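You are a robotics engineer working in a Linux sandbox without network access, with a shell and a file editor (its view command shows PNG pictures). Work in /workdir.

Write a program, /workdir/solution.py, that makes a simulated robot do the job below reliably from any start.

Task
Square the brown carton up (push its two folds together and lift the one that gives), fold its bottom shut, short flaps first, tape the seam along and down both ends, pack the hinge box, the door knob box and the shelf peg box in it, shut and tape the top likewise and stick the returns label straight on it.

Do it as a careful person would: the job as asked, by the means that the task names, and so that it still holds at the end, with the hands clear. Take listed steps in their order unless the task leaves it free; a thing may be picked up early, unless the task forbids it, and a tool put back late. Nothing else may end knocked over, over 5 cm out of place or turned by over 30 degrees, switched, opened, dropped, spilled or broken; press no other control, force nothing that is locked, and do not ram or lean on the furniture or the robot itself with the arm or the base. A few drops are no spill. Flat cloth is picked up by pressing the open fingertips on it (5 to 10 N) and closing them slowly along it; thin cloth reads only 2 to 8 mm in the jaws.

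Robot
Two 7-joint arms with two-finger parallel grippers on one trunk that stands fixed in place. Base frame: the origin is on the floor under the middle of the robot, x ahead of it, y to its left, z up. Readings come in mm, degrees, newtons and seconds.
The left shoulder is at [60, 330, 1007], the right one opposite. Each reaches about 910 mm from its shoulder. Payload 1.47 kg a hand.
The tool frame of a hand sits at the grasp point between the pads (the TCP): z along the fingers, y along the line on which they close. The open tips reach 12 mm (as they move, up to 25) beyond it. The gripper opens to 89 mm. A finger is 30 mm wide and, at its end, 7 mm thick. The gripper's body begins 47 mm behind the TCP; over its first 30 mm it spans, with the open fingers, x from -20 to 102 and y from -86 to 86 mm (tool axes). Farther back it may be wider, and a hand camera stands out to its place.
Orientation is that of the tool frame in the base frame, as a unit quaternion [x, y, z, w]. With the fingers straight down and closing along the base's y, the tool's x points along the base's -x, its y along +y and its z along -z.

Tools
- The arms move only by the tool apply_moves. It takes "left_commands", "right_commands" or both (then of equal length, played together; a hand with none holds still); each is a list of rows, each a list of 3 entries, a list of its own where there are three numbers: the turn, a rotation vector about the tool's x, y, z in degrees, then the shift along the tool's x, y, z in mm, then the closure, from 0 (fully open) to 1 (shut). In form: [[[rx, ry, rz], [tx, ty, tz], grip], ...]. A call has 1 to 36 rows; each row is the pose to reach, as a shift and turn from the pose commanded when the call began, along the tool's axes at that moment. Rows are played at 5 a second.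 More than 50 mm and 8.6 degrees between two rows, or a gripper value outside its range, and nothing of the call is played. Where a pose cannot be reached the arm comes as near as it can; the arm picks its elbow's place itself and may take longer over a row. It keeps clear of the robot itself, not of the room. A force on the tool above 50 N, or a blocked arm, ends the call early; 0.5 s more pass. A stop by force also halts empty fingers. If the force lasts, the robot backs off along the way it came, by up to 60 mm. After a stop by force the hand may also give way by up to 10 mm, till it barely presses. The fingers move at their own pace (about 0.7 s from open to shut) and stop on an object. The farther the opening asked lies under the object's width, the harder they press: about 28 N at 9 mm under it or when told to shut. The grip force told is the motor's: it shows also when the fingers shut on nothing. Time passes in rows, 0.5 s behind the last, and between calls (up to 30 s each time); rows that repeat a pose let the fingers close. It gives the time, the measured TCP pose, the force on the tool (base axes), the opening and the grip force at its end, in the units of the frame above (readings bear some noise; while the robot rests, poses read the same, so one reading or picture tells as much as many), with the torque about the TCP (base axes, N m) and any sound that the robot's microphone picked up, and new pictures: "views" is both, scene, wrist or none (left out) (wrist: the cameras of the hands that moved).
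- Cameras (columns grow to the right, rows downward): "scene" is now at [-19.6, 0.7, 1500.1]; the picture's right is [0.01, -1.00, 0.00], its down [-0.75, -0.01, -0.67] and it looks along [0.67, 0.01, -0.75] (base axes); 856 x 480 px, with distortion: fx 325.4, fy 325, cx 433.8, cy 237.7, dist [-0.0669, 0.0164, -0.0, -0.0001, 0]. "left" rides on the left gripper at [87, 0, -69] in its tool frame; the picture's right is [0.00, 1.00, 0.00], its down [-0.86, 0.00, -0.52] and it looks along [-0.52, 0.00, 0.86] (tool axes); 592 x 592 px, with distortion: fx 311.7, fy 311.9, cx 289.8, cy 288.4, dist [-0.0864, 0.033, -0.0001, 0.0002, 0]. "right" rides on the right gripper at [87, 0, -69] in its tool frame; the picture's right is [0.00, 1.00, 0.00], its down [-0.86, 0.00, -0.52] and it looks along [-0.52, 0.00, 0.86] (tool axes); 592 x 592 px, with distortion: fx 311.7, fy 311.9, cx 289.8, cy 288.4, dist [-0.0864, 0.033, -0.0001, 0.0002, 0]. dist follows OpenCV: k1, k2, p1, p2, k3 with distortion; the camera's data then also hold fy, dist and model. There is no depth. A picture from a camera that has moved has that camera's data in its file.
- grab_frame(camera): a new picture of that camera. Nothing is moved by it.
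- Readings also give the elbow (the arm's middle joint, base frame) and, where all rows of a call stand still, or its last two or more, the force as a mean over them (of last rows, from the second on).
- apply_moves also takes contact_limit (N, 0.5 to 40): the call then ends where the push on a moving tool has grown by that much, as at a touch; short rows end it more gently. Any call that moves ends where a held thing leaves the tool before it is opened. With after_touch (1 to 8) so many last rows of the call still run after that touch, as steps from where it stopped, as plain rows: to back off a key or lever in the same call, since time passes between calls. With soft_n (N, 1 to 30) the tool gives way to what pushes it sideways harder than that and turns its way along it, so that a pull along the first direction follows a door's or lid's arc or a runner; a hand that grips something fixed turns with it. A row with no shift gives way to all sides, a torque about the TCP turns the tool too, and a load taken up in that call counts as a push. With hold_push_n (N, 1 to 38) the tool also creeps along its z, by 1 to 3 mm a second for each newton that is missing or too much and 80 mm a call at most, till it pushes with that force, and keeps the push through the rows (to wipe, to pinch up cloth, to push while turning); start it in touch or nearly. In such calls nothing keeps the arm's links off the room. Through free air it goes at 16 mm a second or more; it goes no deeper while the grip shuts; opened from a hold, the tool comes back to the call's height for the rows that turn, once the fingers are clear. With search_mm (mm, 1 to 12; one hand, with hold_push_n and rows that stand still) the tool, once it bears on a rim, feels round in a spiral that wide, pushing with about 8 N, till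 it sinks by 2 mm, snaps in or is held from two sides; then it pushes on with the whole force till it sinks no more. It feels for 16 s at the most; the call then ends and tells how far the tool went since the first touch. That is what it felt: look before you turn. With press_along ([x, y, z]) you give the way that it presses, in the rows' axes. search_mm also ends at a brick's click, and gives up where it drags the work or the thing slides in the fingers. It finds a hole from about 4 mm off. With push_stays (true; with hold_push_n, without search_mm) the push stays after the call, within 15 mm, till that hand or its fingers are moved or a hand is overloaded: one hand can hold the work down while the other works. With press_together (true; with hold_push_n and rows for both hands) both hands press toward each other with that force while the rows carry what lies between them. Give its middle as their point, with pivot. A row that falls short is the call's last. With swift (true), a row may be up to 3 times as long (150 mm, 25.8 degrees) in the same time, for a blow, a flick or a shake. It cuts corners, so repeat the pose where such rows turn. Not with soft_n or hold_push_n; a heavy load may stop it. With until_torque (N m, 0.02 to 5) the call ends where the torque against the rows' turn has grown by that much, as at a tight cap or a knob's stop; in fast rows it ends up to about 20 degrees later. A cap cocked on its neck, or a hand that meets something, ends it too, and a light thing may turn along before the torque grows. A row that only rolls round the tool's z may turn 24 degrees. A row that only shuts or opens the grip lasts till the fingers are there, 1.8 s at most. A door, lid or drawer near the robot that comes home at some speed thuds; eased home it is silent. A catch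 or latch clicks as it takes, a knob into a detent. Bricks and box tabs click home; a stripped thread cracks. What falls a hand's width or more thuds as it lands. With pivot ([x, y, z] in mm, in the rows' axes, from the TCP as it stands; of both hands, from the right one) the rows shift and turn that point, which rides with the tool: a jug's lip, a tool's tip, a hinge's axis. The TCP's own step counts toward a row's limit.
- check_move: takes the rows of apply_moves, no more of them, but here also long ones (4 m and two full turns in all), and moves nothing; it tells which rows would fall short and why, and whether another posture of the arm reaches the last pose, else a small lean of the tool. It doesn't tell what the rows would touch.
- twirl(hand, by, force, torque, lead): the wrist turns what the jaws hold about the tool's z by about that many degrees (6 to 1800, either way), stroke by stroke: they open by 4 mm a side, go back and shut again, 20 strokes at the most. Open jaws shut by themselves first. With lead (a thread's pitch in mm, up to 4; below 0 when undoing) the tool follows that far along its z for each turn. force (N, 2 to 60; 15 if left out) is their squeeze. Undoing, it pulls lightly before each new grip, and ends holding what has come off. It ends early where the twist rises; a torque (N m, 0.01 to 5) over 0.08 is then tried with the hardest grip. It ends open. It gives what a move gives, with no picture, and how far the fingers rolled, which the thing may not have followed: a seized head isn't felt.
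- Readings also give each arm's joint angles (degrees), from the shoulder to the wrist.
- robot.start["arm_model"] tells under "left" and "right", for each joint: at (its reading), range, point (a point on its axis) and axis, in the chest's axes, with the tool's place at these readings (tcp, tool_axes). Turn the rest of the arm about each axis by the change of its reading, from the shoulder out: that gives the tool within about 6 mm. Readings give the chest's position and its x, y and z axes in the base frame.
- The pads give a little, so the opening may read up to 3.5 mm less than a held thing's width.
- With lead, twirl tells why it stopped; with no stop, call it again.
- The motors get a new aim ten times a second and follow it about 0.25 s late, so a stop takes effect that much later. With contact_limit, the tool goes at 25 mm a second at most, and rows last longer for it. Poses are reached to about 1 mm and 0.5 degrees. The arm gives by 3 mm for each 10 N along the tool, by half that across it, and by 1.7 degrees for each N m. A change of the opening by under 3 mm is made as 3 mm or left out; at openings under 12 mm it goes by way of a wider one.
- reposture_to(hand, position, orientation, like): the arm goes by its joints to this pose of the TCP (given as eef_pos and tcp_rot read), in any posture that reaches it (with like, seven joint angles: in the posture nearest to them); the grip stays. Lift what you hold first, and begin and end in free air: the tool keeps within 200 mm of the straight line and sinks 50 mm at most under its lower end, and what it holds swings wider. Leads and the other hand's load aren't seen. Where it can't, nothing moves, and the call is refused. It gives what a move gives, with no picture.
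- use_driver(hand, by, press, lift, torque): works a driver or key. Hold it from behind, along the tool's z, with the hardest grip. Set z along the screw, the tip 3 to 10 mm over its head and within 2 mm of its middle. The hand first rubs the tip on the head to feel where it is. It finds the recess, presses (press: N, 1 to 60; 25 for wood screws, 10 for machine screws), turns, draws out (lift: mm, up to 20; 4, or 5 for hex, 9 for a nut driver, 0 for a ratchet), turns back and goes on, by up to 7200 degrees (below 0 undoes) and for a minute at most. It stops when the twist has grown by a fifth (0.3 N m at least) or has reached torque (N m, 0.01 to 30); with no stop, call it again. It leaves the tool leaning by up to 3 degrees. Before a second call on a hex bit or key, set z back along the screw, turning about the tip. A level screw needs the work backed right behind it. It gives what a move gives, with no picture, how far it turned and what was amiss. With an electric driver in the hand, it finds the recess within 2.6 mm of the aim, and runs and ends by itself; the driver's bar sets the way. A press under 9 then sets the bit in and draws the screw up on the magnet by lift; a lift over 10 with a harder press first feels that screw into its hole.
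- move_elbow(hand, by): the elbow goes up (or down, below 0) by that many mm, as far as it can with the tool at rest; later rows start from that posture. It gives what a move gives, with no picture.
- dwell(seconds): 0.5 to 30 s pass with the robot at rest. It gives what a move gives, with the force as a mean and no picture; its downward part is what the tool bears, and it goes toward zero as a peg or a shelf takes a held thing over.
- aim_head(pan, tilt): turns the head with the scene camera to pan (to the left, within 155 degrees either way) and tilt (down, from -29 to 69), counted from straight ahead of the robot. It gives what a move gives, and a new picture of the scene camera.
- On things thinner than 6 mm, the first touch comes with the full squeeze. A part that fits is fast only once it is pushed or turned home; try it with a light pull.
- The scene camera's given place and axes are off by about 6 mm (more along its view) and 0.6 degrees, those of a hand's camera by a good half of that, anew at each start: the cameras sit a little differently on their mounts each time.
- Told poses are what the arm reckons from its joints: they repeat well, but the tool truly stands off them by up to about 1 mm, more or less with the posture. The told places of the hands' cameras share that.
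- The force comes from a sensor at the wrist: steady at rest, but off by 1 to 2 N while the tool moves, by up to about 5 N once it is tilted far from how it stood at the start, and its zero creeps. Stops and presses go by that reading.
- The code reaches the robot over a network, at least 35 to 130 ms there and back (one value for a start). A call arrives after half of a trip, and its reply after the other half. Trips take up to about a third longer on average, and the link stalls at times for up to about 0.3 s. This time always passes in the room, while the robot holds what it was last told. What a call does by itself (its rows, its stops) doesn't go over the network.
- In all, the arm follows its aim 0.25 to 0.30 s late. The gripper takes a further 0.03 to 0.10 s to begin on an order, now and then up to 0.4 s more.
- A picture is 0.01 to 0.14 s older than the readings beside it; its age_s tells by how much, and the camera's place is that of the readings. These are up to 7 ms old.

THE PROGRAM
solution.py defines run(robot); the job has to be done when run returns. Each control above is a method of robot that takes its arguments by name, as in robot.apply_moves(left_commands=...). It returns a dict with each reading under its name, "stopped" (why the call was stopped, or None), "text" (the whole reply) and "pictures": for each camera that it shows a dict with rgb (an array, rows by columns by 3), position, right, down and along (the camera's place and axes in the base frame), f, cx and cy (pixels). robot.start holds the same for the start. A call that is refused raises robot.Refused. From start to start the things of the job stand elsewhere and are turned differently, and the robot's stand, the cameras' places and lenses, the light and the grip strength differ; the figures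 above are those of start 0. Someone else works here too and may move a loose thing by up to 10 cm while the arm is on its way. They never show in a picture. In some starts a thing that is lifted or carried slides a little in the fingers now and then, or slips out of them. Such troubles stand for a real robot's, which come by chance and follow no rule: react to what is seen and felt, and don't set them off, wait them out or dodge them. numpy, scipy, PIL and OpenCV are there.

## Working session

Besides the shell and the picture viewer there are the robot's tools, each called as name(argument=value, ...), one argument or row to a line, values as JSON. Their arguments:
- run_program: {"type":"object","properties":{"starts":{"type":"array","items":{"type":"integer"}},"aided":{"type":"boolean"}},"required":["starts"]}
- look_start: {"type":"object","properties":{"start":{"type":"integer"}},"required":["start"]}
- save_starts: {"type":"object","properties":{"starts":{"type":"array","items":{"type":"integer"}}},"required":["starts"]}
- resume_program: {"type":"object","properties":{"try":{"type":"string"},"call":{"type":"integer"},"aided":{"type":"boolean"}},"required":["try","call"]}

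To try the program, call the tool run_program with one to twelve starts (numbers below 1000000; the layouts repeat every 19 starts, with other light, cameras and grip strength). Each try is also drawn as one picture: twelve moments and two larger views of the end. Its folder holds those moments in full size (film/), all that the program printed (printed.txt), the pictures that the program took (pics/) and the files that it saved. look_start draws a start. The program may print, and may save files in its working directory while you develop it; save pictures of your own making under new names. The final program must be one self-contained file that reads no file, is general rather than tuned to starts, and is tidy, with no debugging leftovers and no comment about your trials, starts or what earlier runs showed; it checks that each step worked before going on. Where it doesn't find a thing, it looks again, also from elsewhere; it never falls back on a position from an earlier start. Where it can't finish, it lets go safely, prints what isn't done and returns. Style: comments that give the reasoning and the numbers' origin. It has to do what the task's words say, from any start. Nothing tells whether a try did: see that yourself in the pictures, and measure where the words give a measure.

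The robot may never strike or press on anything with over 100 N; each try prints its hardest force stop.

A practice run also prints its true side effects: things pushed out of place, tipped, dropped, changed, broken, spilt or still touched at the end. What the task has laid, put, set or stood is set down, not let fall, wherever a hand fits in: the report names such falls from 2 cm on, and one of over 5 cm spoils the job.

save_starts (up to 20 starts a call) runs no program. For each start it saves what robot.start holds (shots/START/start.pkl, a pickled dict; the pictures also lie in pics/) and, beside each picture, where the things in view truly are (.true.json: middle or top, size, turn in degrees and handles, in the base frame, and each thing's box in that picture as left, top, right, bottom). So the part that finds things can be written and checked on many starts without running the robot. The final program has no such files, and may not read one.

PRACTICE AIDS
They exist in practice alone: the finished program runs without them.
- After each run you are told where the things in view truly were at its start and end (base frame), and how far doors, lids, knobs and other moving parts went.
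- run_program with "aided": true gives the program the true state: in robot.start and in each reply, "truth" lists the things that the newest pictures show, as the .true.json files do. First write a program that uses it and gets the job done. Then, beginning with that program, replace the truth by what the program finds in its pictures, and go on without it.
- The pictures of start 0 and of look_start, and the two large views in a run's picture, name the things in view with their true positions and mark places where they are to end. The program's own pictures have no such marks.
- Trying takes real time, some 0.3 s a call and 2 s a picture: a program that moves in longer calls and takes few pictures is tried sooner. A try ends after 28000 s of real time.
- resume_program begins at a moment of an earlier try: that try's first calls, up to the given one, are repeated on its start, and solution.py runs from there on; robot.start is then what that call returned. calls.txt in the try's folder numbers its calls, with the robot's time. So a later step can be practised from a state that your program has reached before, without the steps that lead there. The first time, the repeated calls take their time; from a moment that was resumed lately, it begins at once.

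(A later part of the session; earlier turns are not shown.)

run_program(
  starts=[17,42,14,15,18,40,43,44,20,22,27,30],
  aided=true,
)

```text
start 17: the program ran to its end; ended at 1019 s after 555 calls; force stops 0; side effects: returns back top is still touched; returns front top is still touched; picture: runs/076_start17/film.png
truly, at the start (base frame, mm): brown carton middle [571.0, -130.0, 722.0], turned -94.0 degrees; hinge box middle [448.0, 158.0, 738.0], turned -60.0 degrees; brown carton inside top [526.0, -127.0, 798.0], turned -94.0 degrees; door knob box middle [541.0, 124.0, 739.0], turned -77.0 degrees; shelf peg box middle [644.0, 239.0, 735.0], turned 132.0 degrees; returns label middle [703.0, 130.0, 795.0], turned -90.0 degrees; brown carton front bottom flap middle [482.0, -124.0, 722.0], turned to 0.0 degrees (shut 90.0, open 0.0); brown carton left bottom flap middle [488.0, -89.0, 728.0], turned to 0.0 degrees (shut 90.0, open 0.0); brown carton back bottom flap middle [472.0, -273.0, 731.0], turned to 0.0 degrees (shut 90.0, open 0.0); brown carton left wall middle [573.0, -95.0, 728.0], turned to 2.0 degrees (shut 90.0, open 0.0); brown carton back wall middle [561.0, -279.0, 731.0], turned to 178.0 degrees (shut 90.0, open 0.0); label feeder middle [729.0, 130.0, 757.0], turned -90.0 degrees; brown carton left top flap middle [658.0, -100.0, 728.0], turned to 0.0 degrees (shut 90.0, open 0.0); brown carton front top flap middle [659.0, -136.0, 722.0], turned to 0.0 degrees (shut 90.0, open 0.0); brown carton back top flap middle [649.0, -285.0, 731.0], turned to 0.0 degrees (shut 90.0, open 0.0)
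truly, at the end (base frame, mm): brown carton middle [666.0, -137.0, 772.0], turned 177.0 degrees; door knob box middle [710.0, -54.0, 746.0], turned -93.0 degrees; shelf peg box middle [668.0, -50.0, 778.0], turned 88.0 degrees; returns label middle [703.0, 130.0, 795.0], turned -90.0 degrees; brown carton front top flap middle [666.0, -136.0, 861.0], turned to 1.4 degrees (shut 90.0, open 0.0); brown carton back top flap middle [668.0, 5.0, 859.0], turned to 18.9 degrees (shut 90.0, open 0.0); brown carton right top flap middle [594.0, -54.0, 817.0], turned to 92.7 degrees (shut 90.0, open 0.0); brown carton right wall middle [556.0, -54.0, 772.0], turned to 87.6 degrees (shut 90.0, open 0.0); brown carton left top flap middle [742.0, -65.0, 829.0], turned to 74.9 degrees (shut 90.0, open 0.0); brown carton back wall middle [669.0, 17.0, 772.0], turned to 92.4 degrees (shut 90.0, open 0.0); brown carton front bottom flap middle [668.0, -99.0, 722.0], turned to 90.0 degrees (shut 90.0, open 0.0); brown carton left wall middle [779.0, -66.0, 772.0], turned to 87.6 degrees (shut 90.0, open 0.0); brown carton left bottom flap middle [741.0, -65.0, 725.0], turned to 89.7 degrees (shut 90.0, open 0.0); label feeder middle [729.0, 130.0, 757.0], turned -90.0 degrees; carton leaflet middle [957.0, -180.0, 853.0], turned -90.0 degrees; red tape gun middle [612.0, -506.0, 749.0], turned 10.0 degrees
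truly, parts that move: brown carton front bottom flap turns from 90 (shut) to 0 (open) degrees: 0 at the start, -0.7 to 90.4 on the way, 90 at the end; brown carton left bottom flap turns from 90 (shut) to 0 (open) degrees: 0 at the start, -0.1 to 172 on the way, 89.7 at the end; brown carton back bottom flap turns from 90 (shut) to 0 (open) degrees: 0 at the start, -7.1 to 90.4 on the way, 90 at the end; brown carton left wall turns from 90 (shut) to 0 (open) degrees: 2 at the start, 2 to 101.5 on the way, 87.6 at the end; brown carton back wall turns from 90 (shut) to 0 (open) degrees: 178 at the start, 78.5 to 178 on the way, 92.4 at the end; brown carton left top flap turns from 90 (shut) to 0 (open) degrees: 0 at the start, -1.3 to 135 on the way, 74.9 at the end; brown carton front top flap turns from 90 (shut) to 0 (open) degrees: 0 at the start, -44.9 to 4.2 on the way, 1.4 at the end; brown carton back top flap turns from 90 (shut) to 0 (open) degrees: 0 at the start, -53.4 to 19.3 on the way, 18.9 at the end

start 42: the program ran to its end; ended at 970 s after 557 calls; force stops 2, the hardest at 51 N; side effects: returns back top is still touched; returns front top is still touched; picture: runs/076_start42/film.png
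truly, at the start (base frame, mm): brown carton middle [638.0, 4.0, 722.0], turned -79.0 degrees; hinge box middle [469.0, 190.0, 738.0], turned 71.0 degrees; brown carton inside top [594.0, -4.0, 798.0], turned -79.0 degrees; door knob box middle [567.0, 163.0, 739.0], turned -3.0 degrees; shelf peg box middle [533.0, 310.0, 735.0], turned 56.0 degrees; returns label middle [703.0, 215.0, 795.0], turned -92.0 degrees; brown carton back bottom flap middle [579.0, -160.0, 731.0], turned to 0.0 degrees (shut 90.0, open 0.0); brown carton front bottom flap middle [550.0, -13.0, 722.0], turned to 0.0 degrees (shut 90.0, open 0.0); brown carton left bottom flap middle [547.0, 23.0, 728.0], turned to 0.0 degrees (shut 90.0, open 0.0); brown carton back wall middle [666.0, -143.0, 731.0], turned to 178.0 degrees (shut 90.0, open 0.0); brown carton left wall middle [631.0, 39.0, 728.0], turned to 2.0 degrees (shut 90.0, open 0.0); brown carton back top flap middle [753.0, -126.0, 731.0], turned to 0.0 degrees (shut 90.0, open 0.0); brown carton front top flap middle [725.0, 21.0, 722.0], turned to 0.0 degrees (shut 90.0, open 0.0); brown carton left top flap middle [714.0, 55.0, 728.0], turned to 0.0 degrees (shut 90.0, open 0.0); label feeder middle [729.0, 214.0, 757.0], turned -92.0 degrees
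truly, at the end (base frame, mm): brown carton middle [674.0, -160.0, 772.0], turned -164.0 degrees; door knob box middle [692.0, -62.0, 746.0], turned -73.0 degrees; shelf peg box middle [652.0, -80.0, 775.0], turned 106.0 degrees; returns label middle [703.0, 215.0, 795.0], turned -92.0 degrees; brown carton front top flap middle [673.0, -154.0, 861.0], turned to 9.5 degrees (shut 90.0, open 0.0); brown carton back top flap middle [634.0, -32.0, 856.0], turned to 30.3 degrees (shut 90.0, open 0.0); brown carton right top flap middle [580.0, -106.0, 813.0], turned to 99.7 degrees (shut 90.0, open 0.0); brown carton back wall middle [628.0, -13.0, 772.0], turned to 91.6 degrees (shut 90.0, open 0.0); brown carton right wall middle [544.0, -117.0, 772.0], turned to 88.4 degrees (shut 90.0, open 0.0); brown carton left top flap middle [723.0, -67.0, 825.0], turned to 81.9 degrees (shut 90.0, open 0.0); brown carton front bottom flap middle [664.0, -123.0, 722.0], turned to 90.0 degrees (shut 90.0, open 0.0); brown carton left bottom flap middle [723.0, -67.0, 725.0], turned to 89.7 degrees (shut 90.0, open 0.0); red tape gun middle [624.0, -454.0, 749.0], turned 10.0 degrees; carton leaflet middle [966.0, -153.0, 853.0], turned -106.0 degrees; label feeder middle [729.0, 214.0, 757.0], turned -92.0 degrees
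truly, parts that move: brown carton back bottom flap turns from 90 (shut) to 0 (open) degrees: 0 at the start, -7.1 to 90.4 on the way, 90 at the end; brown carton front bottom flap turns from 90 (shut) to 0 (open) degrees: 0 at the start, -8.6 to 90 on the way, 90 at the end; brown carton left bottom flap turns from 90 (shut) to 0 (open) degrees: 0 at the start, -0.3 to 165.1 on the way, 89.7 at the end; brown carton back wall turns from 90 (shut) to 0 (open) degrees: 178 at the start, 45 to 178 on the way, 91.6 at the end; brown carton left wall turns from 90 (shut) to 0 (open) degrees: 2 at the start, 2 to 135 on the way, 88.4 at the end; brown carton back top flap turns from 90 (shut) to 0 (open) degrees: 0 at the start, -47.1 to 30.3 on the way, 30.3 at the end; brown carton front top flap turns from 90 (shut) to 0 (open) degrees: 0 at the start, -44.9 to 9.5 on the way, 9.5 at the end; brown carton left top flap turns from 90 (shut) to 0 (open) degrees: 0 at the start, -1.4 to 135.1 on the way, 81.9 at the end

start 14: the program ran to its end; ended at 962 s after 551 calls; force stops 5, the hardest at 56 N; side effects: returns left top is still touched; returns right top is still touched; picture: runs/076_start14/film.png
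truly, at the start (base frame, mm): brown carton middle [563.0, -191.0, 722.0], turned -92.0 degrees; hinge box middle [509.0, 104.0, 738.0], turned -111.0 degrees; brown carton inside top [519.0, -189.0, 798.0], turned -92.0 degrees; door knob box middle [624.0, 134.0, 739.0], turned 128.0 degrees; shelf peg box middle [622.0, 238.0, 735.0], turned -105.0 degrees; returns label middle [786.0, 0.0, 795.0], turned -58.0 degrees; brown carton back bottom flap middle [468.0, -337.0, 731.0], turned to 0.0 degrees (shut 90.0, open 0.0); brown carton back wall middle [557.0, -341.0, 731.0], turned to 178.0 degrees (shut 90.0, open 0.0); brown carton front bottom flap middle [474.0, -187.0, 722.0], turned to 0.0 degrees (shut 90.0, open 0.0); brown carton left bottom flap middle [480.0, -152.0, 728.0], turned to 0.0 degrees (shut 90.0, open 0.0); brown carton back top flap middle [646.0, -345.0, 731.0], turned to 0.0 degrees (shut 90.0, open 0.0); brown carton left wall middle [565.0, -156.0, 728.0], turned to 2.0 degrees (shut 90.0, open 0.0); brown carton front top flap middle [652.0, -195.0, 722.0], turned to 0.0 degrees (shut 90.0, open 0.0); brown carton left top flap middle [649.0, -160.0, 728.0], turned to 0.0 degrees (shut 90.0, open 0.0); label feeder middle [808.0, 14.0, 757.0], turned -58.0 degrees; red tape gun middle [662.0, -556.0, 749.0], turned 10.0 degrees
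truly, at the end (base frame, mm): brown carton middle [516.0, -286.0, 772.0], turned 125.0 degrees; hinge box middle [565.0, -220.0, 744.0], turned -144.0 degrees; brown carton inside top [578.0, -242.0, 728.0], turned 125.0 degrees; door knob box middle [604.0, -272.0, 746.0], turned 36.0 degrees; shelf peg box middle [582.0, -237.0, 778.0], turned -143.0 degrees; returns label middle [786.0, 0.0, 795.0], turned -58.0 degrees; brown carton right top flap middle [518.0, -156.0, 782.0], turned to 165.0 degrees (shut 90.0, open 0.0); brown carton left top flap middle [625.0, -309.0, 793.0], turned to 134.2 degrees (shut 90.0, open 0.0); brown carton right wall middle [513.0, -148.0, 772.0], turned to 87.8 degrees (shut 90.0, open 0.0); brown carton left wall middle [641.0, -331.0, 772.0], turned to 87.8 degrees (shut 90.0, open 0.0); brown carton right bottom flap middle [536.0, -179.0, 725.0], turned to 89.7 degrees (shut 90.0, open 0.0); brown carton left bottom flap middle [618.0, -301.0, 725.0], turned to 89.7 degrees (shut 90.0, open 0.0); brown carton back wall middle [638.0, -193.0, 772.0], turned to 92.2 degrees (shut 90.0, open 0.0); brown carton front bottom flap middle [547.0, -264.0, 722.0], turned to 90.0 degrees (shut 90.0, open 0.0); brown carton back bottom flap middle [607.0, -215.0, 722.0], turned to 90.0 degrees (shut 90.0, open 0.0); brown carton front top flap middle [494.0, -302.0, 850.0], turned to -44.5 degrees (shut 90.0, open 0.0)
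truly, parts that move: brown carton back bottom flap turns from 90 (shut) to 0 (open) degrees: 0 at the start, -7.1 to 90.3 on the way, 90 at the end; brown carton back wall turns from 90 (shut) to 0 (open) degrees: 178 at the start, 45 to 178 on the way, 92.2 at the end; brown carton front bottom flap turns from 90 (shut) to 0 (open) degrees: 0 at the start, -0.1 to 90.4 on the way, 90 at the end; brown carton left bottom flap turns from 90 (shut) to 0 (open) degrees: 0 at the start, 0 to 169.2 on the way, 89.7 at the end; brown carton back top flap turns from 90 (shut) to 0 (open) degrees: 0 at the start, -45.4 to 2 on the way, -45.2 at the end; brown carton left wall turns from 90 (shut) to 0 (open) degrees: 2 at the start, 2 to 135 on the way, 87.8 at the end; brown carton front top flap turns from 90 (shut) to 0 (open) degrees: 0 at the start, -44.7 to 4.3 on the way, -44.5 at the end; brown carton left top flap turns from 90 (shut) to 0 (open) degrees: 0 at the start, -1.3 to 134.4 on the way, 134.2 at the end

start 15: the program ran to its end; ended at 1097 s after 647 calls; force stops 0; side effects: returns back top is still touched; returns front top is still touched; picture: runs/076_start15/film.png
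truly, at the start (base frame, mm): brown carton middle [625.0, -217.0, 722.0], turned -87.0 degrees; hinge box middle [535.0, 29.0, 738.0], turned -89.0 degrees; brown carton inside top [581.0, -219.0, 798.0], turned -87.0 degrees; door knob box middle [569.0, 175.0, 739.0], turned -37.0 degrees; shelf peg box middle [736.0, 162.0, 735.0], turned -1.0 degrees; returns label middle [660.0, 10.0, 795.0], turned -76.0 degrees; brown carton left bottom flap middle [539.0, -186.0, 728.0], turned to 0.0 degrees (shut 90.0, open 0.0); brown carton front bottom flap middle [536.0, -221.0, 722.0], turned to 0.0 degrees (shut 90.0, open 0.0); brown carton back bottom flap middle [544.0, -371.0, 731.0], turned to 0.0 degrees (shut 90.0, open 0.0); brown carton left wall middle [623.0, -182.0, 728.0], turned to 2.0 degrees (shut 90.0, open 0.0); brown carton back wall middle [632.0, -367.0, 731.0], turned to 178.0 degrees (shut 90.0, open 0.0); brown carton left top flap middle [708.0, -178.0, 728.0], turned to 0.0 degrees (shut 90.0, open 0.0); brown carton front top flap middle [714.0, -213.0, 722.0], turned to 0.0 degrees (shut 90.0, open 0.0); label feeder middle [686.0, 16.0, 757.0], turned -76.0 degrees; brown carton back top flap middle [721.0, -362.0, 731.0], turned to 0.0 degrees (shut 90.0, open 0.0)
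truly, at the end (base frame, mm): brown carton middle [582.0, -244.0, 772.0], turned 166.0 degrees; door knob box middle [632.0, -169.0, 746.0], turned -103.0 degrees; shelf peg box middle [596.0, -159.0, 777.0], turned -102.0 degrees; returns label middle [660.0, 10.0, 795.0], turned -76.0 degrees; brown carton front top flap middle [583.0, -242.0, 861.0], turned to 2.1 degrees (shut 90.0, open 0.0); brown carton back top flap middle [612.0, -105.0, 859.0], turned to 18.4 degrees (shut 90.0, open 0.0); brown carton right top flap middle [527.0, -149.0, 817.0], turned to 92.8 degrees (shut 90.0, open 0.0); brown carton right wall middle [490.0, -141.0, 772.0], turned to 87.8 degrees (shut 90.0, open 0.0); brown carton left top flap middle [671.0, -188.0, 829.0], turned to 75.0 degrees (shut 90.0, open 0.0); brown carton back wall middle [615.0, -93.0, 772.0], turned to 92.2 degrees (shut 90.0, open 0.0); brown carton front bottom flap middle [592.0, -207.0, 722.0], turned to 90.0 degrees (shut 90.0, open 0.0); brown carton left wall middle [707.0, -196.0, 772.0], turned to 87.8 degrees (shut 90.0, open 0.0); brown carton left bottom flap middle [670.0, -188.0, 725.0], turned to 89.7 degrees (shut 90.0, open 0.0); label feeder middle [686.0, 16.0, 757.0], turned -76.0 degrees; carton leaflet middle [932.0, -185.0, 853.0], turned -89.0 degrees; red tape gun middle [669.0, -606.0, 749.0], turned 10.0 degrees
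truly, parts that move: brown carton left bottom flap turns from 90 (shut) to 0 (open) degrees: 0 at the start, -0.5 to 165.7 on the way, 89.7 at the end; brown carton front bottom flap turns from 90 (shut) to 0 (open) degrees: 0 at the start, -0.1 to 90.3 on the way, 90 at the end; brown carton back bottom flap turns from 90 (shut) to 0 (open) degrees: 0 at the start, -7.2 to 90.3 on the way, 90 at the end; brown carton left wall turns from 90 (shut) to 0 (open) degrees: 2 at the start, 2 to 135 on the way, 87.8 at the end; brown carton back wall turns from 90 (shut) to 0 (open) degrees: 178 at the start, 45 to 178 on the way, 92.2 at the end; brown carton left top flap turns from 90 (shut) to 0 (open) degrees: 0 at the start, -1.4 to 135.4 on the way, 75 at the end; brown carton front top flap turns from 90 (shut) to 0 (open) degrees: 0 at the start, -45.1 to 2.5 on the way, 2.1 at the end; brown carton back top flap turns from 90 (shut) to 0 (open) degrees: 0 at the start, -46.3 to 18.7 on the way, 18.4 at the end

start 18: the program ran to its end; ended at 1125 s after 615 calls; force stops 0; side effects: returns back top is still touched; returns front top is still touched; picture: runs/076_start18/film.png
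truly, at the start (base frame, mm): brown carton middle [562.0, -214.0, 722.0], turned -14.0 degrees; hinge box middle [460.0, 155.0, 738.0], turned 104.0 degrees; brown carton inside top [552.0, -257.0, 798.0], turned -14.0 degrees; door knob box middle [577.0, 75.0, 739.0], turned 14.0 degrees; shelf peg box middle [631.0, 291.0, 735.0], turned 123.0 degrees; returns label middle [694.0, 58.0, 795.0], turned -114.0 degrees; brown carton left bottom flap middle [508.0, -288.0, 728.0], turned to 0.0 degrees (shut 90.0, open 0.0); brown carton front bottom flap middle [541.0, -300.0, 722.0], turned to 0.0 degrees (shut 90.0, open 0.0); brown carton left wall middle [528.0, -205.0, 728.0], turned to 2.0 degrees (shut 90.0, open 0.0); label feeder middle [718.0, 48.0, 757.0], turned -114.0 degrees; brown carton left top flap middle [549.0, -123.0, 728.0], turned to 0.0 degrees (shut 90.0, open 0.0); brown carton front top flap middle [584.0, -128.0, 722.0], turned to 0.0 degrees (shut 90.0, open 0.0); brown carton back bottom flap middle [686.0, -336.0, 731.0], turned to 0.0 degrees (shut 90.0, open 0.0); brown carton back wall middle [708.0, -250.0, 731.0], turned to 178.0 degrees (shut 90.0, open 0.0); red tape gun middle [612.0, -506.0, 749.0], turned 10.0 degrees; brown carton back top flap middle [729.0, -164.0, 731.0], turned to 0.0 degrees (shut 90.0, open 0.0)
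truly, at the end (base frame, mm): brown carton middle [652.0, -165.0, 777.0], turned 170.0 degrees; door knob box middle [704.0, -91.0, 748.0], turned -101.0 degrees; shelf peg box middle [664.0, -81.0, 780.0], turned 81.0 degrees; returns label middle [694.0, 58.0, 795.0], turned -114.0 degrees; brown carton front top flap middle [653.0, -161.0, 866.0], turned to 3.3 degrees (shut 90.0, open 0.0); brown carton back top flap middle [672.0, -22.0, 860.0], turned to 17.7 degrees (shut 90.0, open 0.0); brown carton right top flap middle [591.0, -74.0, 819.0], turned to 93.0 degrees (shut 90.0, open 0.0); brown carton right wall middle [553.0, -70.0, 775.0], turned to 88.1 degrees (shut 90.0, open 0.0); brown carton left top flap middle [737.0, -102.0, 831.0], turned to 75.3 degrees (shut 90.0, open 0.0); brown carton back wall middle [674.0, -13.0, 772.0], turned to 91.9 degrees (shut 90.0, open 0.0); brown carton front bottom flap middle [658.0, -129.0, 725.0], turned to 90.0 degrees (shut 90.0, open 0.0); brown carton left wall middle [773.0, -109.0, 775.0], turned to 88.1 degrees (shut 90.0, open 0.0); brown carton left bottom flap middle [735.0, -105.0, 728.0], turned to 89.7 degrees (shut 90.0, open 0.0); label feeder middle [718.0, 48.0, 757.0], turned -114.0 degrees; carton leaflet middle [958.0, -94.0, 853.0], turned -75.0 degrees; red tape gun middle [612.0, -507.0, 749.0], turned 10.0 degrees
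truly, parts that move: brown carton left bottom flap turns from 90 (shut) to 0 (open) degrees: 0 at the start, -0.5 to 165 on the way, 89.7 at the end; brown carton front bottom flap turns from 90 (shut) to 0 (open) degrees: 0 at the start, -0.1 to 90.4 on the way, 90 at the end; brown carton left wall turns from 90 (shut) to 0 (open) degrees: 2 at the start, 2 to 135 on the way, 88.1 at the end; brown carton left top flap turns from 90 (shut) to 0 (open) degrees: 0 at the start, -1.3 to 135.1 on the way, 75.3 at the end; brown carton front top flap turns from 90 (shut) to 0 (open) degrees: 0 at the start, -45.4 to 3.6 on the way, 3.3 at the end; brown carton back bottom flap turns from 90 (shut) to 0 (open) degrees: 0 at the start, -7.5 to 90.4 on the way, 90 at the end; brown carton back wall turns from 90 (shut) to 0 (open) degrees: 178 at the start, 45 to 178 on the way, 91.9 at the end; brown carton back top flap turns from 90 (shut) to 0 (open) degrees: 0 at the start, -48.2 to 18.6 on the way, 17.7 at the end

start 40: the program ran to its end; ended at 1084 s after 618 calls; force stops 0; side effects: returns back top is still touched; returns front top is still touched; picture: runs/076_start40/film.png
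truly, at the start (base frame, mm): brown carton middle [592.0, -164.0, 722.0], turned -93.0 degrees; hinge box middle [629.0, 196.0, 738.0], turned 149.0 degrees; brown carton inside top [548.0, -162.0, 798.0], turned -93.0 degrees; door knob box middle [586.0, 69.0, 739.0], turned 155.0 degrees; shelf peg box middle [535.0, 311.0, 735.0], turned -97.0 degrees; returns label middle [761.0, 106.0, 795.0], turned -86.0 degrees; brown carton back bottom flap middle [495.0, -309.0, 731.0], turned to 0.0 degrees (shut 90.0, open 0.0); brown carton front bottom flap middle [504.0, -160.0, 722.0], turned to 0.0 degrees (shut 90.0, open 0.0); brown carton back wall middle [584.0, -314.0, 731.0], turned to 178.0 degrees (shut 90.0, open 0.0); brown carton left bottom flap middle [509.0, -125.0, 728.0], turned to 0.0 degrees (shut 90.0, open 0.0); brown carton left wall middle [594.0, -129.0, 728.0], turned to 2.0 degrees (shut 90.0, open 0.0); brown carton back top flap middle [673.0, -319.0, 731.0], turned to 0.0 degrees (shut 90.0, open 0.0); label feeder middle [787.0, 108.0, 757.0], turned -86.0 degrees; brown carton front top flap middle [681.0, -169.0, 722.0], turned to 0.0 degrees (shut 90.0, open 0.0); brown carton left top flap middle [679.0, -134.0, 728.0], turned to 0.0 degrees (shut 90.0, open 0.0); red tape gun middle [662.0, -506.0, 749.0], turned 10.0 degrees
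truly, at the end (base frame, mm): brown carton middle [648.0, -173.0, 772.0], turned 167.0 degrees; door knob box middle [708.0, -98.0, 746.0], turned 78.0 degrees; shelf peg box middle [669.0, -92.0, 781.0], turned -101.0 degrees; returns label middle [761.0, 106.0, 795.0], turned -86.0 degrees; brown carton front top flap middle [648.0, -171.0, 861.0], turned to 2.2 degrees (shut 90.0, open 0.0); brown carton back top flap middle [674.0, -31.0, 860.0], turned to 14.7 degrees (shut 90.0, open 0.0); brown carton right top flap middle [590.0, -80.0, 817.0], turned to 92.6 degrees (shut 90.0, open 0.0); brown carton right wall middle [553.0, -73.0, 772.0], turned to 87.8 degrees (shut 90.0, open 0.0); brown carton left top flap middle [735.0, -115.0, 829.0], turned to 75.0 degrees (shut 90.0, open 0.0); brown carton back wall middle [676.0, -21.0, 772.0], turned to 92.2 degrees (shut 90.0, open 0.0); brown carton front bottom flap middle [656.0, -135.0, 722.0], turned to 90.0 degrees (shut 90.0, open 0.0); brown carton left wall middle [771.0, -121.0, 772.0], turned to 87.8 degrees (shut 90.0, open 0.0); brown carton left bottom flap middle [733.0, -114.0, 725.0], turned to 89.7 degrees (shut 90.0, open 0.0); label feeder middle [787.0, 108.0, 757.0], turned -86.0 degrees; red tape gun middle [663.0, -507.0, 749.0], turned 11.0 degrees; carton leaflet middle [997.0, -240.0, 853.0], turned -84.0 degrees
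truly, parts that move: brown carton back bottom flap turns from 90 (shut) to 0 (open) degrees: 0 at the start, -7 to 90.3 on the way, 90 at the end; brown carton front bottom flap turns from 90 (shut) to 0 (open) degrees: 0 at the start, -0.4 to 90.3 on the way, 90 at the end; brown carton back wall turns from 90 (shut) to 0 (open) degrees: 178 at the start, 45 to 178 on the way, 92.2 at the end; brown carton left bottom flap turns from 90 (shut) to 0 (open) degrees: 0 at the start, -0.3 to 165 on the way, 89.7 at the end; brown carton left wall turns from 90 (shut) to 0 (open) degrees: 2 at the start, 2 to 135 on the way, 87.8 at the end; brown carton back top flap turns from 90 (shut) to 0 (open) degrees: 0 at the start, -82 to 18.4 on the way, 14.7 at the end; brown carton front top flap turns from 90 (shut) to 0 (open) degrees: 0 at the start, -44.8 to 4.4 on the way, 2.2 at the end; brown carton left top flap turns from 90 (shut) to 0 (open) degrees: 0 at the start, -1.5 to 135.2 on the way, 75 at the end

start 43: the program ran to its end; ended at 1063 s after 572 calls; force stops 0; side effects: returns back top is still touched; returns front top is still touched; picture: runs/076_start43/film.png
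truly, at the start (base frame, mm): brown carton middle [662.0, -134.0, 722.0], turned -88.0 degrees; hinge box middle [612.0, 40.0, 738.0], turned -179.0 degrees; brown carton inside top [617.0, -135.0, 798.0], turned -88.0 degrees; door knob box middle [649.0, 202.0, 739.0], turned -9.0 degrees; shelf peg box middle [717.0, 99.0, 735.0], turned -84.0 degrees; returns label middle [827.0, 38.0, 795.0], turned -114.0 degrees; brown carton front bottom flap middle [573.0, -137.0, 722.0], turned to 0.0 degrees (shut 90.0, open 0.0); brown carton left bottom flap middle [576.0, -102.0, 728.0], turned to 0.0 degrees (shut 90.0, open 0.0); brown carton back bottom flap middle [579.0, -287.0, 731.0], turned to 0.0 degrees (shut 90.0, open 0.0); brown carton left wall middle [660.0, -98.0, 728.0], turned to 2.0 degrees (shut 90.0, open 0.0); brown carton back wall middle [668.0, -283.0, 731.0], turned to 178.0 degrees (shut 90.0, open 0.0)
truly, at the end (base frame, mm): brown carton middle [645.0, -177.0, 772.0], turned 168.0 degrees; door knob box middle [700.0, -102.0, 746.0], turned -102.0 degrees; shelf peg box middle [659.0, -95.0, 778.0], turned 79.0 degrees; returns label middle [827.0, 38.0, 795.0], turned -114.0 degrees; brown carton front top flap middle [645.0, -177.0, 861.0], turned to 1.0 degrees (shut 90.0, open 0.0); brown carton back top flap middle [667.0, -38.0, 859.0], turned to 19.5 degrees (shut 90.0, open 0.0); brown carton right top flap middle [585.0, -85.0, 817.0], turned to 93.1 degrees (shut 90.0, open 0.0); brown carton right wall middle [548.0, -79.0, 772.0], turned to 87.5 degrees (shut 90.0, open 0.0); brown carton left top flap middle [730.0, -118.0, 829.0], turned to 75.2 degrees (shut 90.0, open 0.0); brown carton back wall middle [670.0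, -26.0, 772.0], turned to 92.5 degrees (shut 90.0, open 0.0); brown carton front bottom flap middle [652.0, -140.0, 722.0], turned to 90.0 degrees (shut 90.0, open 0.0); brown carton left wall middle [767.0, -124.0, 772.0], turned to 87.5 degrees (shut 90.0, open 0.0); brown carton left bottom flap middle [729.0, -118.0, 725.0], turned to 89.7 degrees (shut 90.0, open 0.0); label feeder middle [850.0, 28.0, 757.0], turned -114.0 degrees; red tape gun middle [712.0, -608.0, 749.0], turned 10.0 degrees
truly, parts that move: brown carton front bottom flap turns from 90 (shut) to 0 (open) degrees: 0 at the start, -1.5 to 90.3 on the way, 90 at the end; brown carton left bottom flap turns from 90 (shut) to 0 (open) degrees: 0 at the start, -0.7 to 163.5 on the way, 89.7 at the end; brown carton back bottom flap turns from 90 (shut) to 0 (open) degrees: 0 at the start, -7.3 to 90.3 on the way, 90 at the end; brown carton left wall turns from 90 (shut) to 0 (open) degrees: 2 at the start, 2 to 135 on the way, 87.5 at the end; brown carton back wall turns from 90 (shut) to 0 (open) degrees: 178 at the start, 45 to 178 on the way, 92.5 at the end; brown carton back top flap turns from 90 (shut) to 0 (open) degrees: 0 at the start, -45.5 to 19.7 on the way, 19.5 at the end; brown carton left top flap turns from 90 (shut) to 0 (open) degrees: 0 at the start, -1.5 to 135 on the way, 75.2 at the end; brown carton front top flap turns from 90 (shut) to 0 (open) degrees: 0 at the start, -45.3 to 3.2 on the way, 1 at the end

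start 44: the program ran to its end; ended at 962 s after 537 calls; force stops 0; side effects: returns back top is still touched; returns front top is still touched; picture: runs/076_start44/film.png
truly, at the start (base frame, mm): brown carton middle [578.0, -105.0, 722.0], turned -90.0 degrees; hinge box middle [466.0, 127.0, 738.0], turned 111.0 degrees; brown carton inside top [533.0, -105.0, 798.0], turned -90.0 degrees; door knob box middle [574.0, 126.0, 739.0], turned -176.0 degrees; shelf peg box middle [590.0, 293.0, 735.0], turned -9.0 degrees; returns label middle [703.0, 130.0, 795.0], turned -90.0 degrees; brown carton front bottom flap middle [489.0, -105.0, 722.0], turned to 0.0 degrees (shut 90.0, open 0.0); brown carton left bottom flap middle [493.0, -70.0, 728.0], turned to 0.0 degrees (shut 90.0, open 0.0); brown carton back bottom flap middle [489.0, -255.0, 731.0], turned to 0.0 degrees (shut 90.0, open 0.0); brown carton left wall middle [578.0, -70.0, 728.0], turned to 2.0 degrees (shut 90.0, open 0.0); brown carton back wall middle [578.0, -255.0, 731.0], turned to 178.0 degrees (shut 90.0, open 0.0); brown carton left top flap middle [663.0, -70.0, 728.0], turned to 0.0 degrees (shut 90.0, open 0.0); brown carton front top flap middle [667.0, -105.0, 722.0], turned to 0.0 degrees (shut 90.0, open 0.0); brown carton back top flap middle [667.0, -255.0, 731.0], turned to 0.0 degrees (shut 90.0, open 0.0); label feeder middle [729.0, 130.0, 757.0], turned -90.0 degrees
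truly, at the end (base frame, mm): brown carton middle [663.0, -153.0, 772.0], turned 177.0 degrees; door knob box middle [709.0, -70.0, 746.0], turned 87.0 degrees; shelf peg box middle [666.0, -69.0, 778.0], turned -92.0 degrees; returns label middle [703.0, 130.0, 795.0], turned -90.0 degrees; brown carton front top flap middle [663.0, -151.0, 861.0], turned to 2.4 degrees (shut 90.0, open 0.0); brown carton back top flap middle [665.0, -9.0, 860.0], turned to 14.7 degrees (shut 90.0, open 0.0); brown carton right top flap middle [590.0, -71.0, 817.0], turned to 93.0 degrees (shut 90.0, open 0.0); brown carton right wall middle [552.0, -70.0, 772.0], turned to 87.9 degrees (shut 90.0, open 0.0); brown carton left top flap middle [739.0, -81.0, 829.0], turned to 74.9 degrees (shut 90.0, open 0.0); brown carton back wall middle [665.0, 1.0, 772.0], turned to 92.1 degrees (shut 90.0, open 0.0); brown carton front bottom flap middle [665.0, -115.0, 722.0], turned to 90.0 degrees (shut 90.0, open 0.0); brown carton left wall middle [776.0, -81.0, 772.0], turned to 87.9 degrees (shut 90.0, open 0.0); brown carton left bottom flap middle [737.0, -81.0, 725.0], turned to 89.7 degrees (shut 90.0, open 0.0); label feeder middle [729.0, 130.0, 757.0], turned -90.0 degrees; carton leaflet middle [957.0, -180.0, 853.0], turned -90.0 degrees; red tape gun middle [612.0, -506.0, 749.0], turned 10.0 degrees
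truly, parts that move: brown carton front bottom flap turns from 90 (shut) to 0 (open) degrees: 0 at the start, -0.2 to 90.4 on the way, 90 at the end; brown carton left bottom flap turns from 90 (shut) to 0 (open) degrees: 0 at the start, -1 to 169.8 on the way, 89.7 at the end; brown carton back bottom flap turns from 90 (shut) to 0 (open) degrees: 0 at the start, -7.4 to 90.3 on the way, 90 at the end; brown carton left wall turns from 90 (shut) to 0 (open) degrees: 2 at the start, 2 to 135 on the way, 87.9 at the end; brown carton back wall turns from 90 (shut) to 0 (open) degrees: 178 at the start, 45 to 178 on the way, 92.1 at the end; brown carton left top flap turns from 90 (shut) to 0 (open) degrees: 0 at the start, -1.4 to 135 on the way, 74.9 at the end; brown carton front top flap turns from 90 (shut) to 0 (open) degrees: 0 at the start, -44.8 to 5.4 on the way, 2.4 at the end; brown carton back top flap turns from 90 (shut) to 0 (open) degrees: 0 at the start, -48.8 to 18.2 on the way, 14.7 at the end

start 20: the program ran to its end; ended at 1112 s after 617 calls; force stops 0; side effects: returns back top is still touched; returns front top is still touched; picture: runs/076_start20/film.png
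truly, at the start (base frame, mm): hinge box middle [562.0, 168.0, 738.0], turned -79.0 degrees; brown carton inside top [640.0, -219.0, 798.0], turned -96.0 degrees; door knob box middle [530.0, -119.0, 739.0], turned 173.0 degrees; shelf peg box middle [670.0, 206.0, 735.0], turned 4.0 degrees; returns label middle [699.0, 101.0, 795.0], turned -105.0 degrees; brown carton back bottom flap middle [581.0, -364.0, 731.0], turned to 0.0 degrees (shut 90.0, open 0.0); brown carton front bottom flap middle [596.0, -215.0, 722.0], turned to 0.0 degrees (shut 90.0, open 0.0); brown carton back wall middle [669.0, -373.0, 731.0], turned to 178.0 degrees (shut 90.0, open 0.0); brown carton left bottom flap middle [603.0, -180.0, 728.0], turned to 0.0 degrees (shut 90.0, open 0.0); brown carton left wall middle [688.0, -189.0, 728.0], turned to 2.0 degrees (shut 90.0, open 0.0); brown carton back top flap middle [758.0, -381.0, 731.0], turned to 0.0 degrees (shut 90.0, open 0.0); brown carton front top flap middle [773.0, -232.0, 722.0], turned to 0.0 degrees (shut 90.0, open 0.0); red tape gun middle [662.0, -556.0, 749.0], turned 10.0 degrees; brown carton left top flap middle [772.0, -197.0, 728.0], turned to 0.0 degrees (shut 90.0, open 0.0); scaled cartridge middle [648.0, 810.0, 757.0], turned -90.0 degrees; new cartridge middle [648.0, 900.0, 757.0], turned -90.0 degrees
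truly, at the end (base frame, mm): brown carton middle [672.0, -135.0, 772.0], turned 179.0 degrees; door knob box middle [714.0, -49.0, 746.0], turned -90.0 degrees; shelf peg box middle [672.0, -49.0, 778.0], turned -89.0 degrees; returns label middle [699.0, 101.0, 795.0], turned -105.0 degrees; brown carton front top flap middle [672.0, -134.0, 861.0], turned to 1.1 degrees (shut 90.0, open 0.0); brown carton back top flap middle [668.0, 8.0, 860.0], turned to 15.8 degrees (shut 90.0, open 0.0); brown carton right top flap middle [596.0, -56.0, 818.0], turned to 92.3 degrees (shut 90.0, open 0.0); brown carton right wall middle [558.0, -57.0, 772.0], turned to 87.6 degrees (shut 90.0, open 0.0); brown carton left top flap middle [745.0, -61.0, 829.0], turned to 74.8 degrees (shut 90.0, open 0.0); brown carton back wall middle [668.0, 18.0, 772.0], turned to 92.4 degrees (shut 90.0, open 0.0); brown carton front bottom flap middle [673.0, -97.0, 722.0], turned to 90.0 degrees (shut 90.0, open 0.0); brown carton left wall middle [782.0, -60.0, 772.0], turned to 87.6 degrees (shut 90.0, open 0.0); brown carton left bottom flap middle [744.0, -61.0, 725.0], turned to 89.7 degrees (shut 90.0, open 0.0); label feeder middle [724.0, 94.0, 757.0], turned -105.0 degrees; carton leaflet middle [995.0, -223.0, 853.0], turned -98.0 degrees; red tape gun middle [668.0, -555.0, 749.0], turned 10.0 degrees
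truly, parts that move: brown carton back bottom flap turns from 90 (shut) to 0 (open) degrees: 0 at the start, -7.2 to 90.3 on the way, 90.1 at the end; brown carton front bottom flap turns from 90 (shut) to 0 (open) degrees: 0 at the start, -0.4 to 90.4 on the way, 90 at the end; brown carton back wall turns from 90 (shut) to 0 (open) degrees: 178 at the start, 45 to 178 on the way, 92.4 at the end; brown carton left bottom flap turns from 90 (shut) to 0 (open) degrees: 0 at the start, -0.7 to 164.7 on the way, 89.7 at the end; brown carton left wall turns from 90 (shut) to 0 (open) degrees: 2 at the start, 2 to 135 on the way, 87.6 at the end; brown carton back top flap turns from 90 (shut) to 0 (open) degrees: 0 at the start, -44.5 to 19.3 on the way, 15.8 at the end; brown carton front top flap turns from 90 (shut) to 0 (open) degrees: 0 at the start, -45.3 to 4.3 on the way, 1.1 at the end; brown carton left top flap turns from 90 (shut) to 0 (open) degrees: 0 at the start, -1.3 to 135.1 on the way, 74.8 at the end

start 22: the program ran to its end; ended at 1098 s after 597 calls; force stops 0; side effects: returns back top is still touched; returns front top is still touched; picture: runs/076_start22/film.png
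truly, at the start (base frame, mm): hinge box middle [632.0, 4.0, 738.0], turned -158.0 degrees; brown carton inside top [615.0, -213.0, 798.0], turned -90.0 degrees; door knob box middle [641.0, 107.0, 739.0], turned -49.0 degrees; shelf peg box middle [813.0, 167.0, 735.0], turned 23.0 degrees; returns label middle [840.0, 49.0, 795.0], turned -86.0 degrees; brown carton left bottom flap middle [575.0, -179.0, 728.0], turned to 0.0 degrees (shut 90.0, open 0.0); brown carton front bottom flap middle [571.0, -214.0, 722.0], turned to 0.0 degrees (shut 90.0, open 0.0); scaled cartridge middle [748.0, 760.0, 757.0], turned -90.0 degrees; brown carton back bottom flap middle [572.0, -364.0, 731.0], turned to 0.0 degrees (shut 90.0, open 0.0); brown carton left wall middle [660.0, -178.0, 728.0], turned to 2.0 degrees (shut 90.0, open 0.0); new cartridge middle [748.0, 850.0, 757.0], turned -90.0 degrees; brown carton back wall middle [661.0, -363.0, 731.0], turned to 178.0 degrees (shut 90.0, open 0.0)
truly, at the end (base frame, mm): brown carton middle [702.0, -129.0, 772.0], turned 178.0 degrees; door knob box middle [744.0, -46.0, 746.0], turned -92.0 degrees; shelf peg box middle [704.0, -43.0, 778.0], turned -91.0 degrees; returns label middle [848.0, 61.0, 795.0], turned -103.0 degrees; brown carton front top flap middle [702.0, -128.0, 861.0], turned to 1.2 degrees (shut 90.0, open 0.0); brown carton back top flap middle [701.0, 13.0, 859.0], turned to 18.9 degrees (shut 90.0, open 0.0); brown carton right top flap middle [628.0, -48.0, 817.0], turned to 92.6 degrees (shut 90.0, open 0.0); brown carton right wall middle [590.0, -48.0, 772.0], turned to 87.6 degrees (shut 90.0, open 0.0); brown carton left top flap middle [777.0, -56.0, 829.0], turned to 74.8 degrees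 (shut 90.0, open 0.0); brown carton back wall middle [702.0, 25.0, 772.0], turned to 92.4 degrees (shut 90.0, open 0.0); brown carton front bottom flap middle [704.0, -91.0, 722.0], turned to 90.0 degrees (shut 90.0, open 0.0); brown carton left wall middle [814.0, -56.0, 772.0], turned to 87.6 degrees (shut 90.0, open 0.0); brown carton left bottom flap middle [776.0, -56.0, 725.0], turned to 89.7 degrees (shut 90.0, open 0.0); label feeder middle [866.0, 51.0, 757.0], turned -86.0 degrees; carton leaflet middle [1083.0, -203.0, 853.0], turned -91.0 degrees
truly, parts that move: brown carton left bottom flap turns from 90 (shut) to 0 (open) degrees: 0 at the start, -1.2 to 164.7 on the way, 89.7 at the end; brown carton front bottom flap turns from 90 (shut) to 0 (open) degrees: 0 at the start, -0.9 to 90.3 on the way, 90 at the end; brown carton back bottom flap turns from 90 (shut) to 0 (open) degrees: 0 at the start, -7.8 to 90.3 on the way, 90 at the end; brown carton left wall turns from 90 (shut) to 0 (open) degrees: 2 at the start, 2 to 135 on the way, 87.6 at the end; brown carton back wall turns from 90 (shut) to 0 (open) degrees: 178 at the start, 45 to 178 on the way, 92.4 at the end; brown carton back top flap turns from 90 (shut) to 0 (open) degrees: 0 at the start, -44.8 to 19.4 on the way, 18.9 at the end; brown carton front top flap turns from 90 (shut) to 0 (open) degrees: 0 at the start, -44.5 to 3.8 on the way, 1.2 at the end; brown carton left top flap turns from 90 (shut) to 0 (open) degrees: 0 at the start, -1.1 to 134.9 on the way, 74.8 at the end

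start 27: the program ran to its end; ended at 1119 s after 618 calls; force stops 0; side effects: returns back top is still touched; returns front top is still touched; picture: runs/076_start27/film.png
truly, at the start (base frame, mm): brown carton middle [691.0, -185.0, 722.0], turned -97.0 degrees; hinge box middle [585.0, 174.0, 738.0], turned -157.0 degrees; brown carton inside top [646.0, -180.0, 798.0], turned -97.0 degrees; door knob box middle [518.0, -54.0, 739.0], turned 45.0 degrees; shelf peg box middle [530.0, 48.0, 735.0], turned -145.0 degrees; returns label middle [713.0, 9.0, 795.0], turned -69.0 degrees; brown carton back bottom flap middle [585.0, -324.0, 731.0], turned to 0.0 degrees (shut 90.0, open 0.0); brown carton back wall middle [674.0, -334.0, 731.0], turned to 178.0 degrees (shut 90.0, open 0.0); brown carton front bottom flap middle [602.0, -175.0, 722.0], turned to 0.0 degrees (shut 90.0, open 0.0); brown carton left bottom flap middle [610.0, -140.0, 728.0], turned to 0.0 degrees (shut 90.0, open 0.0); brown carton back top flap middle [762.0, -344.0, 731.0], turned to 0.0 degrees (shut 90.0, open 0.0); label feeder middle [737.0, 18.0, 757.0], turned -69.0 degrees; brown carton left wall middle [695.0, -150.0, 728.0], turned to 2.0 degrees (shut 90.0, open 0.0); red tape gun middle [612.0, -656.0, 749.0], turned 10.0 degrees; brown carton front top flap middle [779.0, -195.0, 722.0], turned to 0.0 degrees (shut 90.0, open 0.0); brown carton left top flap middle [779.0, -160.0, 728.0], turned to 0.0 degrees (shut 90.0, open 0.0)
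truly, at the end (base frame, mm): brown carton middle [609.0, -283.0, 772.0], turned 157.0 degrees; door knob box middle [681.0, -223.0, 746.0], turned -114.0 degrees; shelf peg box middle [642.0, -204.0, 775.0], turned -113.0 degrees; returns label middle [713.0, 9.0, 795.0], turned -69.0 degrees; brown carton front top flap middle [610.0, -280.0, 861.0], turned to 5.0 degrees (shut 90.0, open 0.0); brown carton back top flap middle [661.0, -149.0, 860.0], turned to 15.8 degrees (shut 90.0, open 0.0); brown carton right top flap middle [569.0, -182.0, 817.0], turned to 92.9 degrees (shut 90.0, open 0.0); brown carton right wall middle [534.0, -168.0, 772.0], turned to 88.5 degrees (shut 90.0, open 0.0); brown carton left top flap middle [706.0, -241.0, 829.0], turned to 75.0 degrees (shut 90.0, open 0.0); brown carton back wall middle [665.0, -140.0, 772.0], turned to 91.5 degrees (shut 90.0, open 0.0); brown carton front bottom flap middle [624.0, -248.0, 722.0], turned to 90.1 degrees (shut 90.0, open 0.0); brown carton left wall middle [740.0, -255.0, 772.0], turned to 88.5 degrees (shut 90.0, open 0.0); brown carton left bottom flap middle [705.0, -241.0, 725.0], turned to 89.8 degrees (shut 90.0, open 0.0); label feeder middle [737.0, 18.0, 757.0], turned -69.0 degrees; red tape gun middle [611.0, -656.0, 749.0], turned 11.0 degrees; carton leaflet middle [1012.0, -309.0, 853.0], turned -85.0 degrees
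truly, parts that move: brown carton back bottom flap turns from 90 (shut) to 0 (open) degrees: 0 at the start, -7.2 to 90.4 on the way, 90.1 at the end; brown carton back wall turns from 90 (shut) to 0 (open) degrees: 178 at the start, 45 to 178 on the way, 91.5 at the end; brown carton front bottom flap turns from 90 (shut) to 0 (open) degrees: 0 at the start, -0.4 to 90.4 on the way, 90.1 at the end; brown carton left bottom flap turns from 90 (shut) to 0 (open) degrees: 0 at the start, -0.4 to 165.1 on the way, 89.8 at the end; brown carton back top flap turns from 90 (shut) to 0 (open) degrees: 0 at the start, -48.8 to 15.9 on the way, 15.8 at the end; brown carton left wall turns from 90 (shut) to 0 (open) degrees: 2 at the start, 2 to 135 on the way, 88.5 at the end; brown carton front top flap turns from 90 (shut) to 0 (open) degrees: 0 at the start, -45.1 to 5 on the way, 5 at the end; brown carton left top flap turns from 90 (shut) to 0 (open) degrees: 0 at the start, -1.4 to 135.1 on the way, 75 at the end

start 30: the program ran to its end; ended at 1175 s after 633 calls; force stops 0; side effects: returns back top is still touched; returns front top is still touched; picture: runs/076_start30/film.png
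truly, at the start (base frame, mm): brown carton middle [557.0, -220.0, 722.0], turned -84.0 degrees; hinge box middle [489.0, 16.0, 738.0], turned 78.0 degrees; brown carton inside top [513.0, -225.0, 798.0], turned -84.0 degrees; door knob box middle [589.0, -8.0, 739.0], turned 6.0 degrees; shelf peg box middle [745.0, -73.0, 735.0], turned 0.0 degrees; returns label middle [709.0, 54.0, 795.0], turned -88.0 degrees; brown carton back bottom flap middle [486.0, -379.0, 731.0], turned to 0.0 degrees (shut 90.0, open 0.0); brown carton front bottom flap middle [469.0, -230.0, 722.0], turned to 0.0 degrees (shut 90.0, open 0.0); brown carton left bottom flap middle [469.0, -194.0, 728.0], turned to 0.0 degrees (shut 90.0, open 0.0); brown carton back wall middle [574.0, -369.0, 731.0], turned to 178.0 degrees (shut 90.0, open 0.0); brown carton left wall middle [553.0, -185.0, 728.0], turned to 2.0 degrees (shut 90.0, open 0.0); label feeder middle [735.0, 54.0, 757.0], turned -88.0 degrees; brown carton back top flap middle [663.0, -359.0, 731.0], turned to 0.0 degrees (shut 90.0, open 0.0); brown carton front top flap middle [646.0, -210.0, 722.0], turned to 0.0 degrees (shut 90.0, open 0.0); brown carton left top flap middle [638.0, -175.0, 728.0], turned to 0.0 degrees (shut 90.0, open 0.0); red tape gun middle [612.0, -606.0, 749.0], turned 10.0 degrees
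truly, at the end (base frame, mm): brown carton middle [667.0, -155.0, 777.0], turned 175.0 degrees; door knob box middle [715.0, -76.0, 748.0], turned -96.0 degrees; shelf peg box middle [674.0, -69.0, 780.0], turned -94.0 degrees; returns label middle [709.0, 54.0, 795.0], turned -88.0 degrees; brown carton front top flap middle [667.0, -151.0, 865.0], turned to 2.4 degrees (shut 90.0, open 0.0); brown carton back top flap middle [674.0, -11.0, 860.0], turned to 18.1 degrees (shut 90.0, open 0.0); brown carton right top flap middle [598.0, -69.0, 819.0], turned to 92.6 degrees (shut 90.0, open 0.0); brown carton right wall middle [559.0, -68.0, 774.0], turned to 87.9 degrees (shut 90.0, open 0.0); brown carton left top flap middle [746.0, -85.0, 831.0], turned to 75.0 degrees (shut 90.0, open 0.0); brown carton back wall middle [675.0, -2.0, 772.0], turned to 92.1 degrees (shut 90.0, open 0.0); brown carton front bottom flap middle [670.0, -119.0, 725.0], turned to 90.0 degrees (shut 90.0, open 0.0); brown carton left wall middle [782.0, -89.0, 774.0], turned to 87.9 degrees (shut 90.0, open 0.0); brown carton left bottom flap middle [744.0, -88.0, 728.0], turned to 89.7 degrees (shut 90.0, open 0.0); label feeder middle [735.0, 54.0, 757.0], turned -88.0 degrees; carton leaflet middle [946.0, -272.0, 853.0], turned -78.0 degrees
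truly, parts that move: brown carton back bottom flap turns from 90 (shut) to 0 (open) degrees: 0 at the start, -7.3 to 90.3 on the way, 90 at the end; brown carton front bottom flap turns from 90 (shut) to 0 (open) degrees: 0 at the start, -0.3 to 90.3 on the way, 90 at the end; brown carton left bottom flap turns from 90 (shut) to 0 (open) degrees: 0 at the start, 0 to 170.4 on the way, 89.7 at the end; brown carton back wall turns from 90 (shut) to 0 (open) degrees: 178 at the start, 45 to 178 on the way, 92.1 at the end; brown carton left wall turns from 90 (shut) to 0 (open) degrees: 2 at the start, 2 to 135 on the way, 87.9 at the end; brown carton back top flap turns from 90 (shut) to 0 (open) degrees: 0 at the start, -46.4 to 19.5 on the way, 18.1 at the end; brown carton front top flap turns from 90 (shut) to 0 (open) degrees: 0 at the start, -45.5 to 4 on the way, 2.4 at the end; brown carton left top flap turns from 90 (shut) to 0 (open) degrees: 0 at the start, -1.3 to 135 on the way, 75 at the end
```

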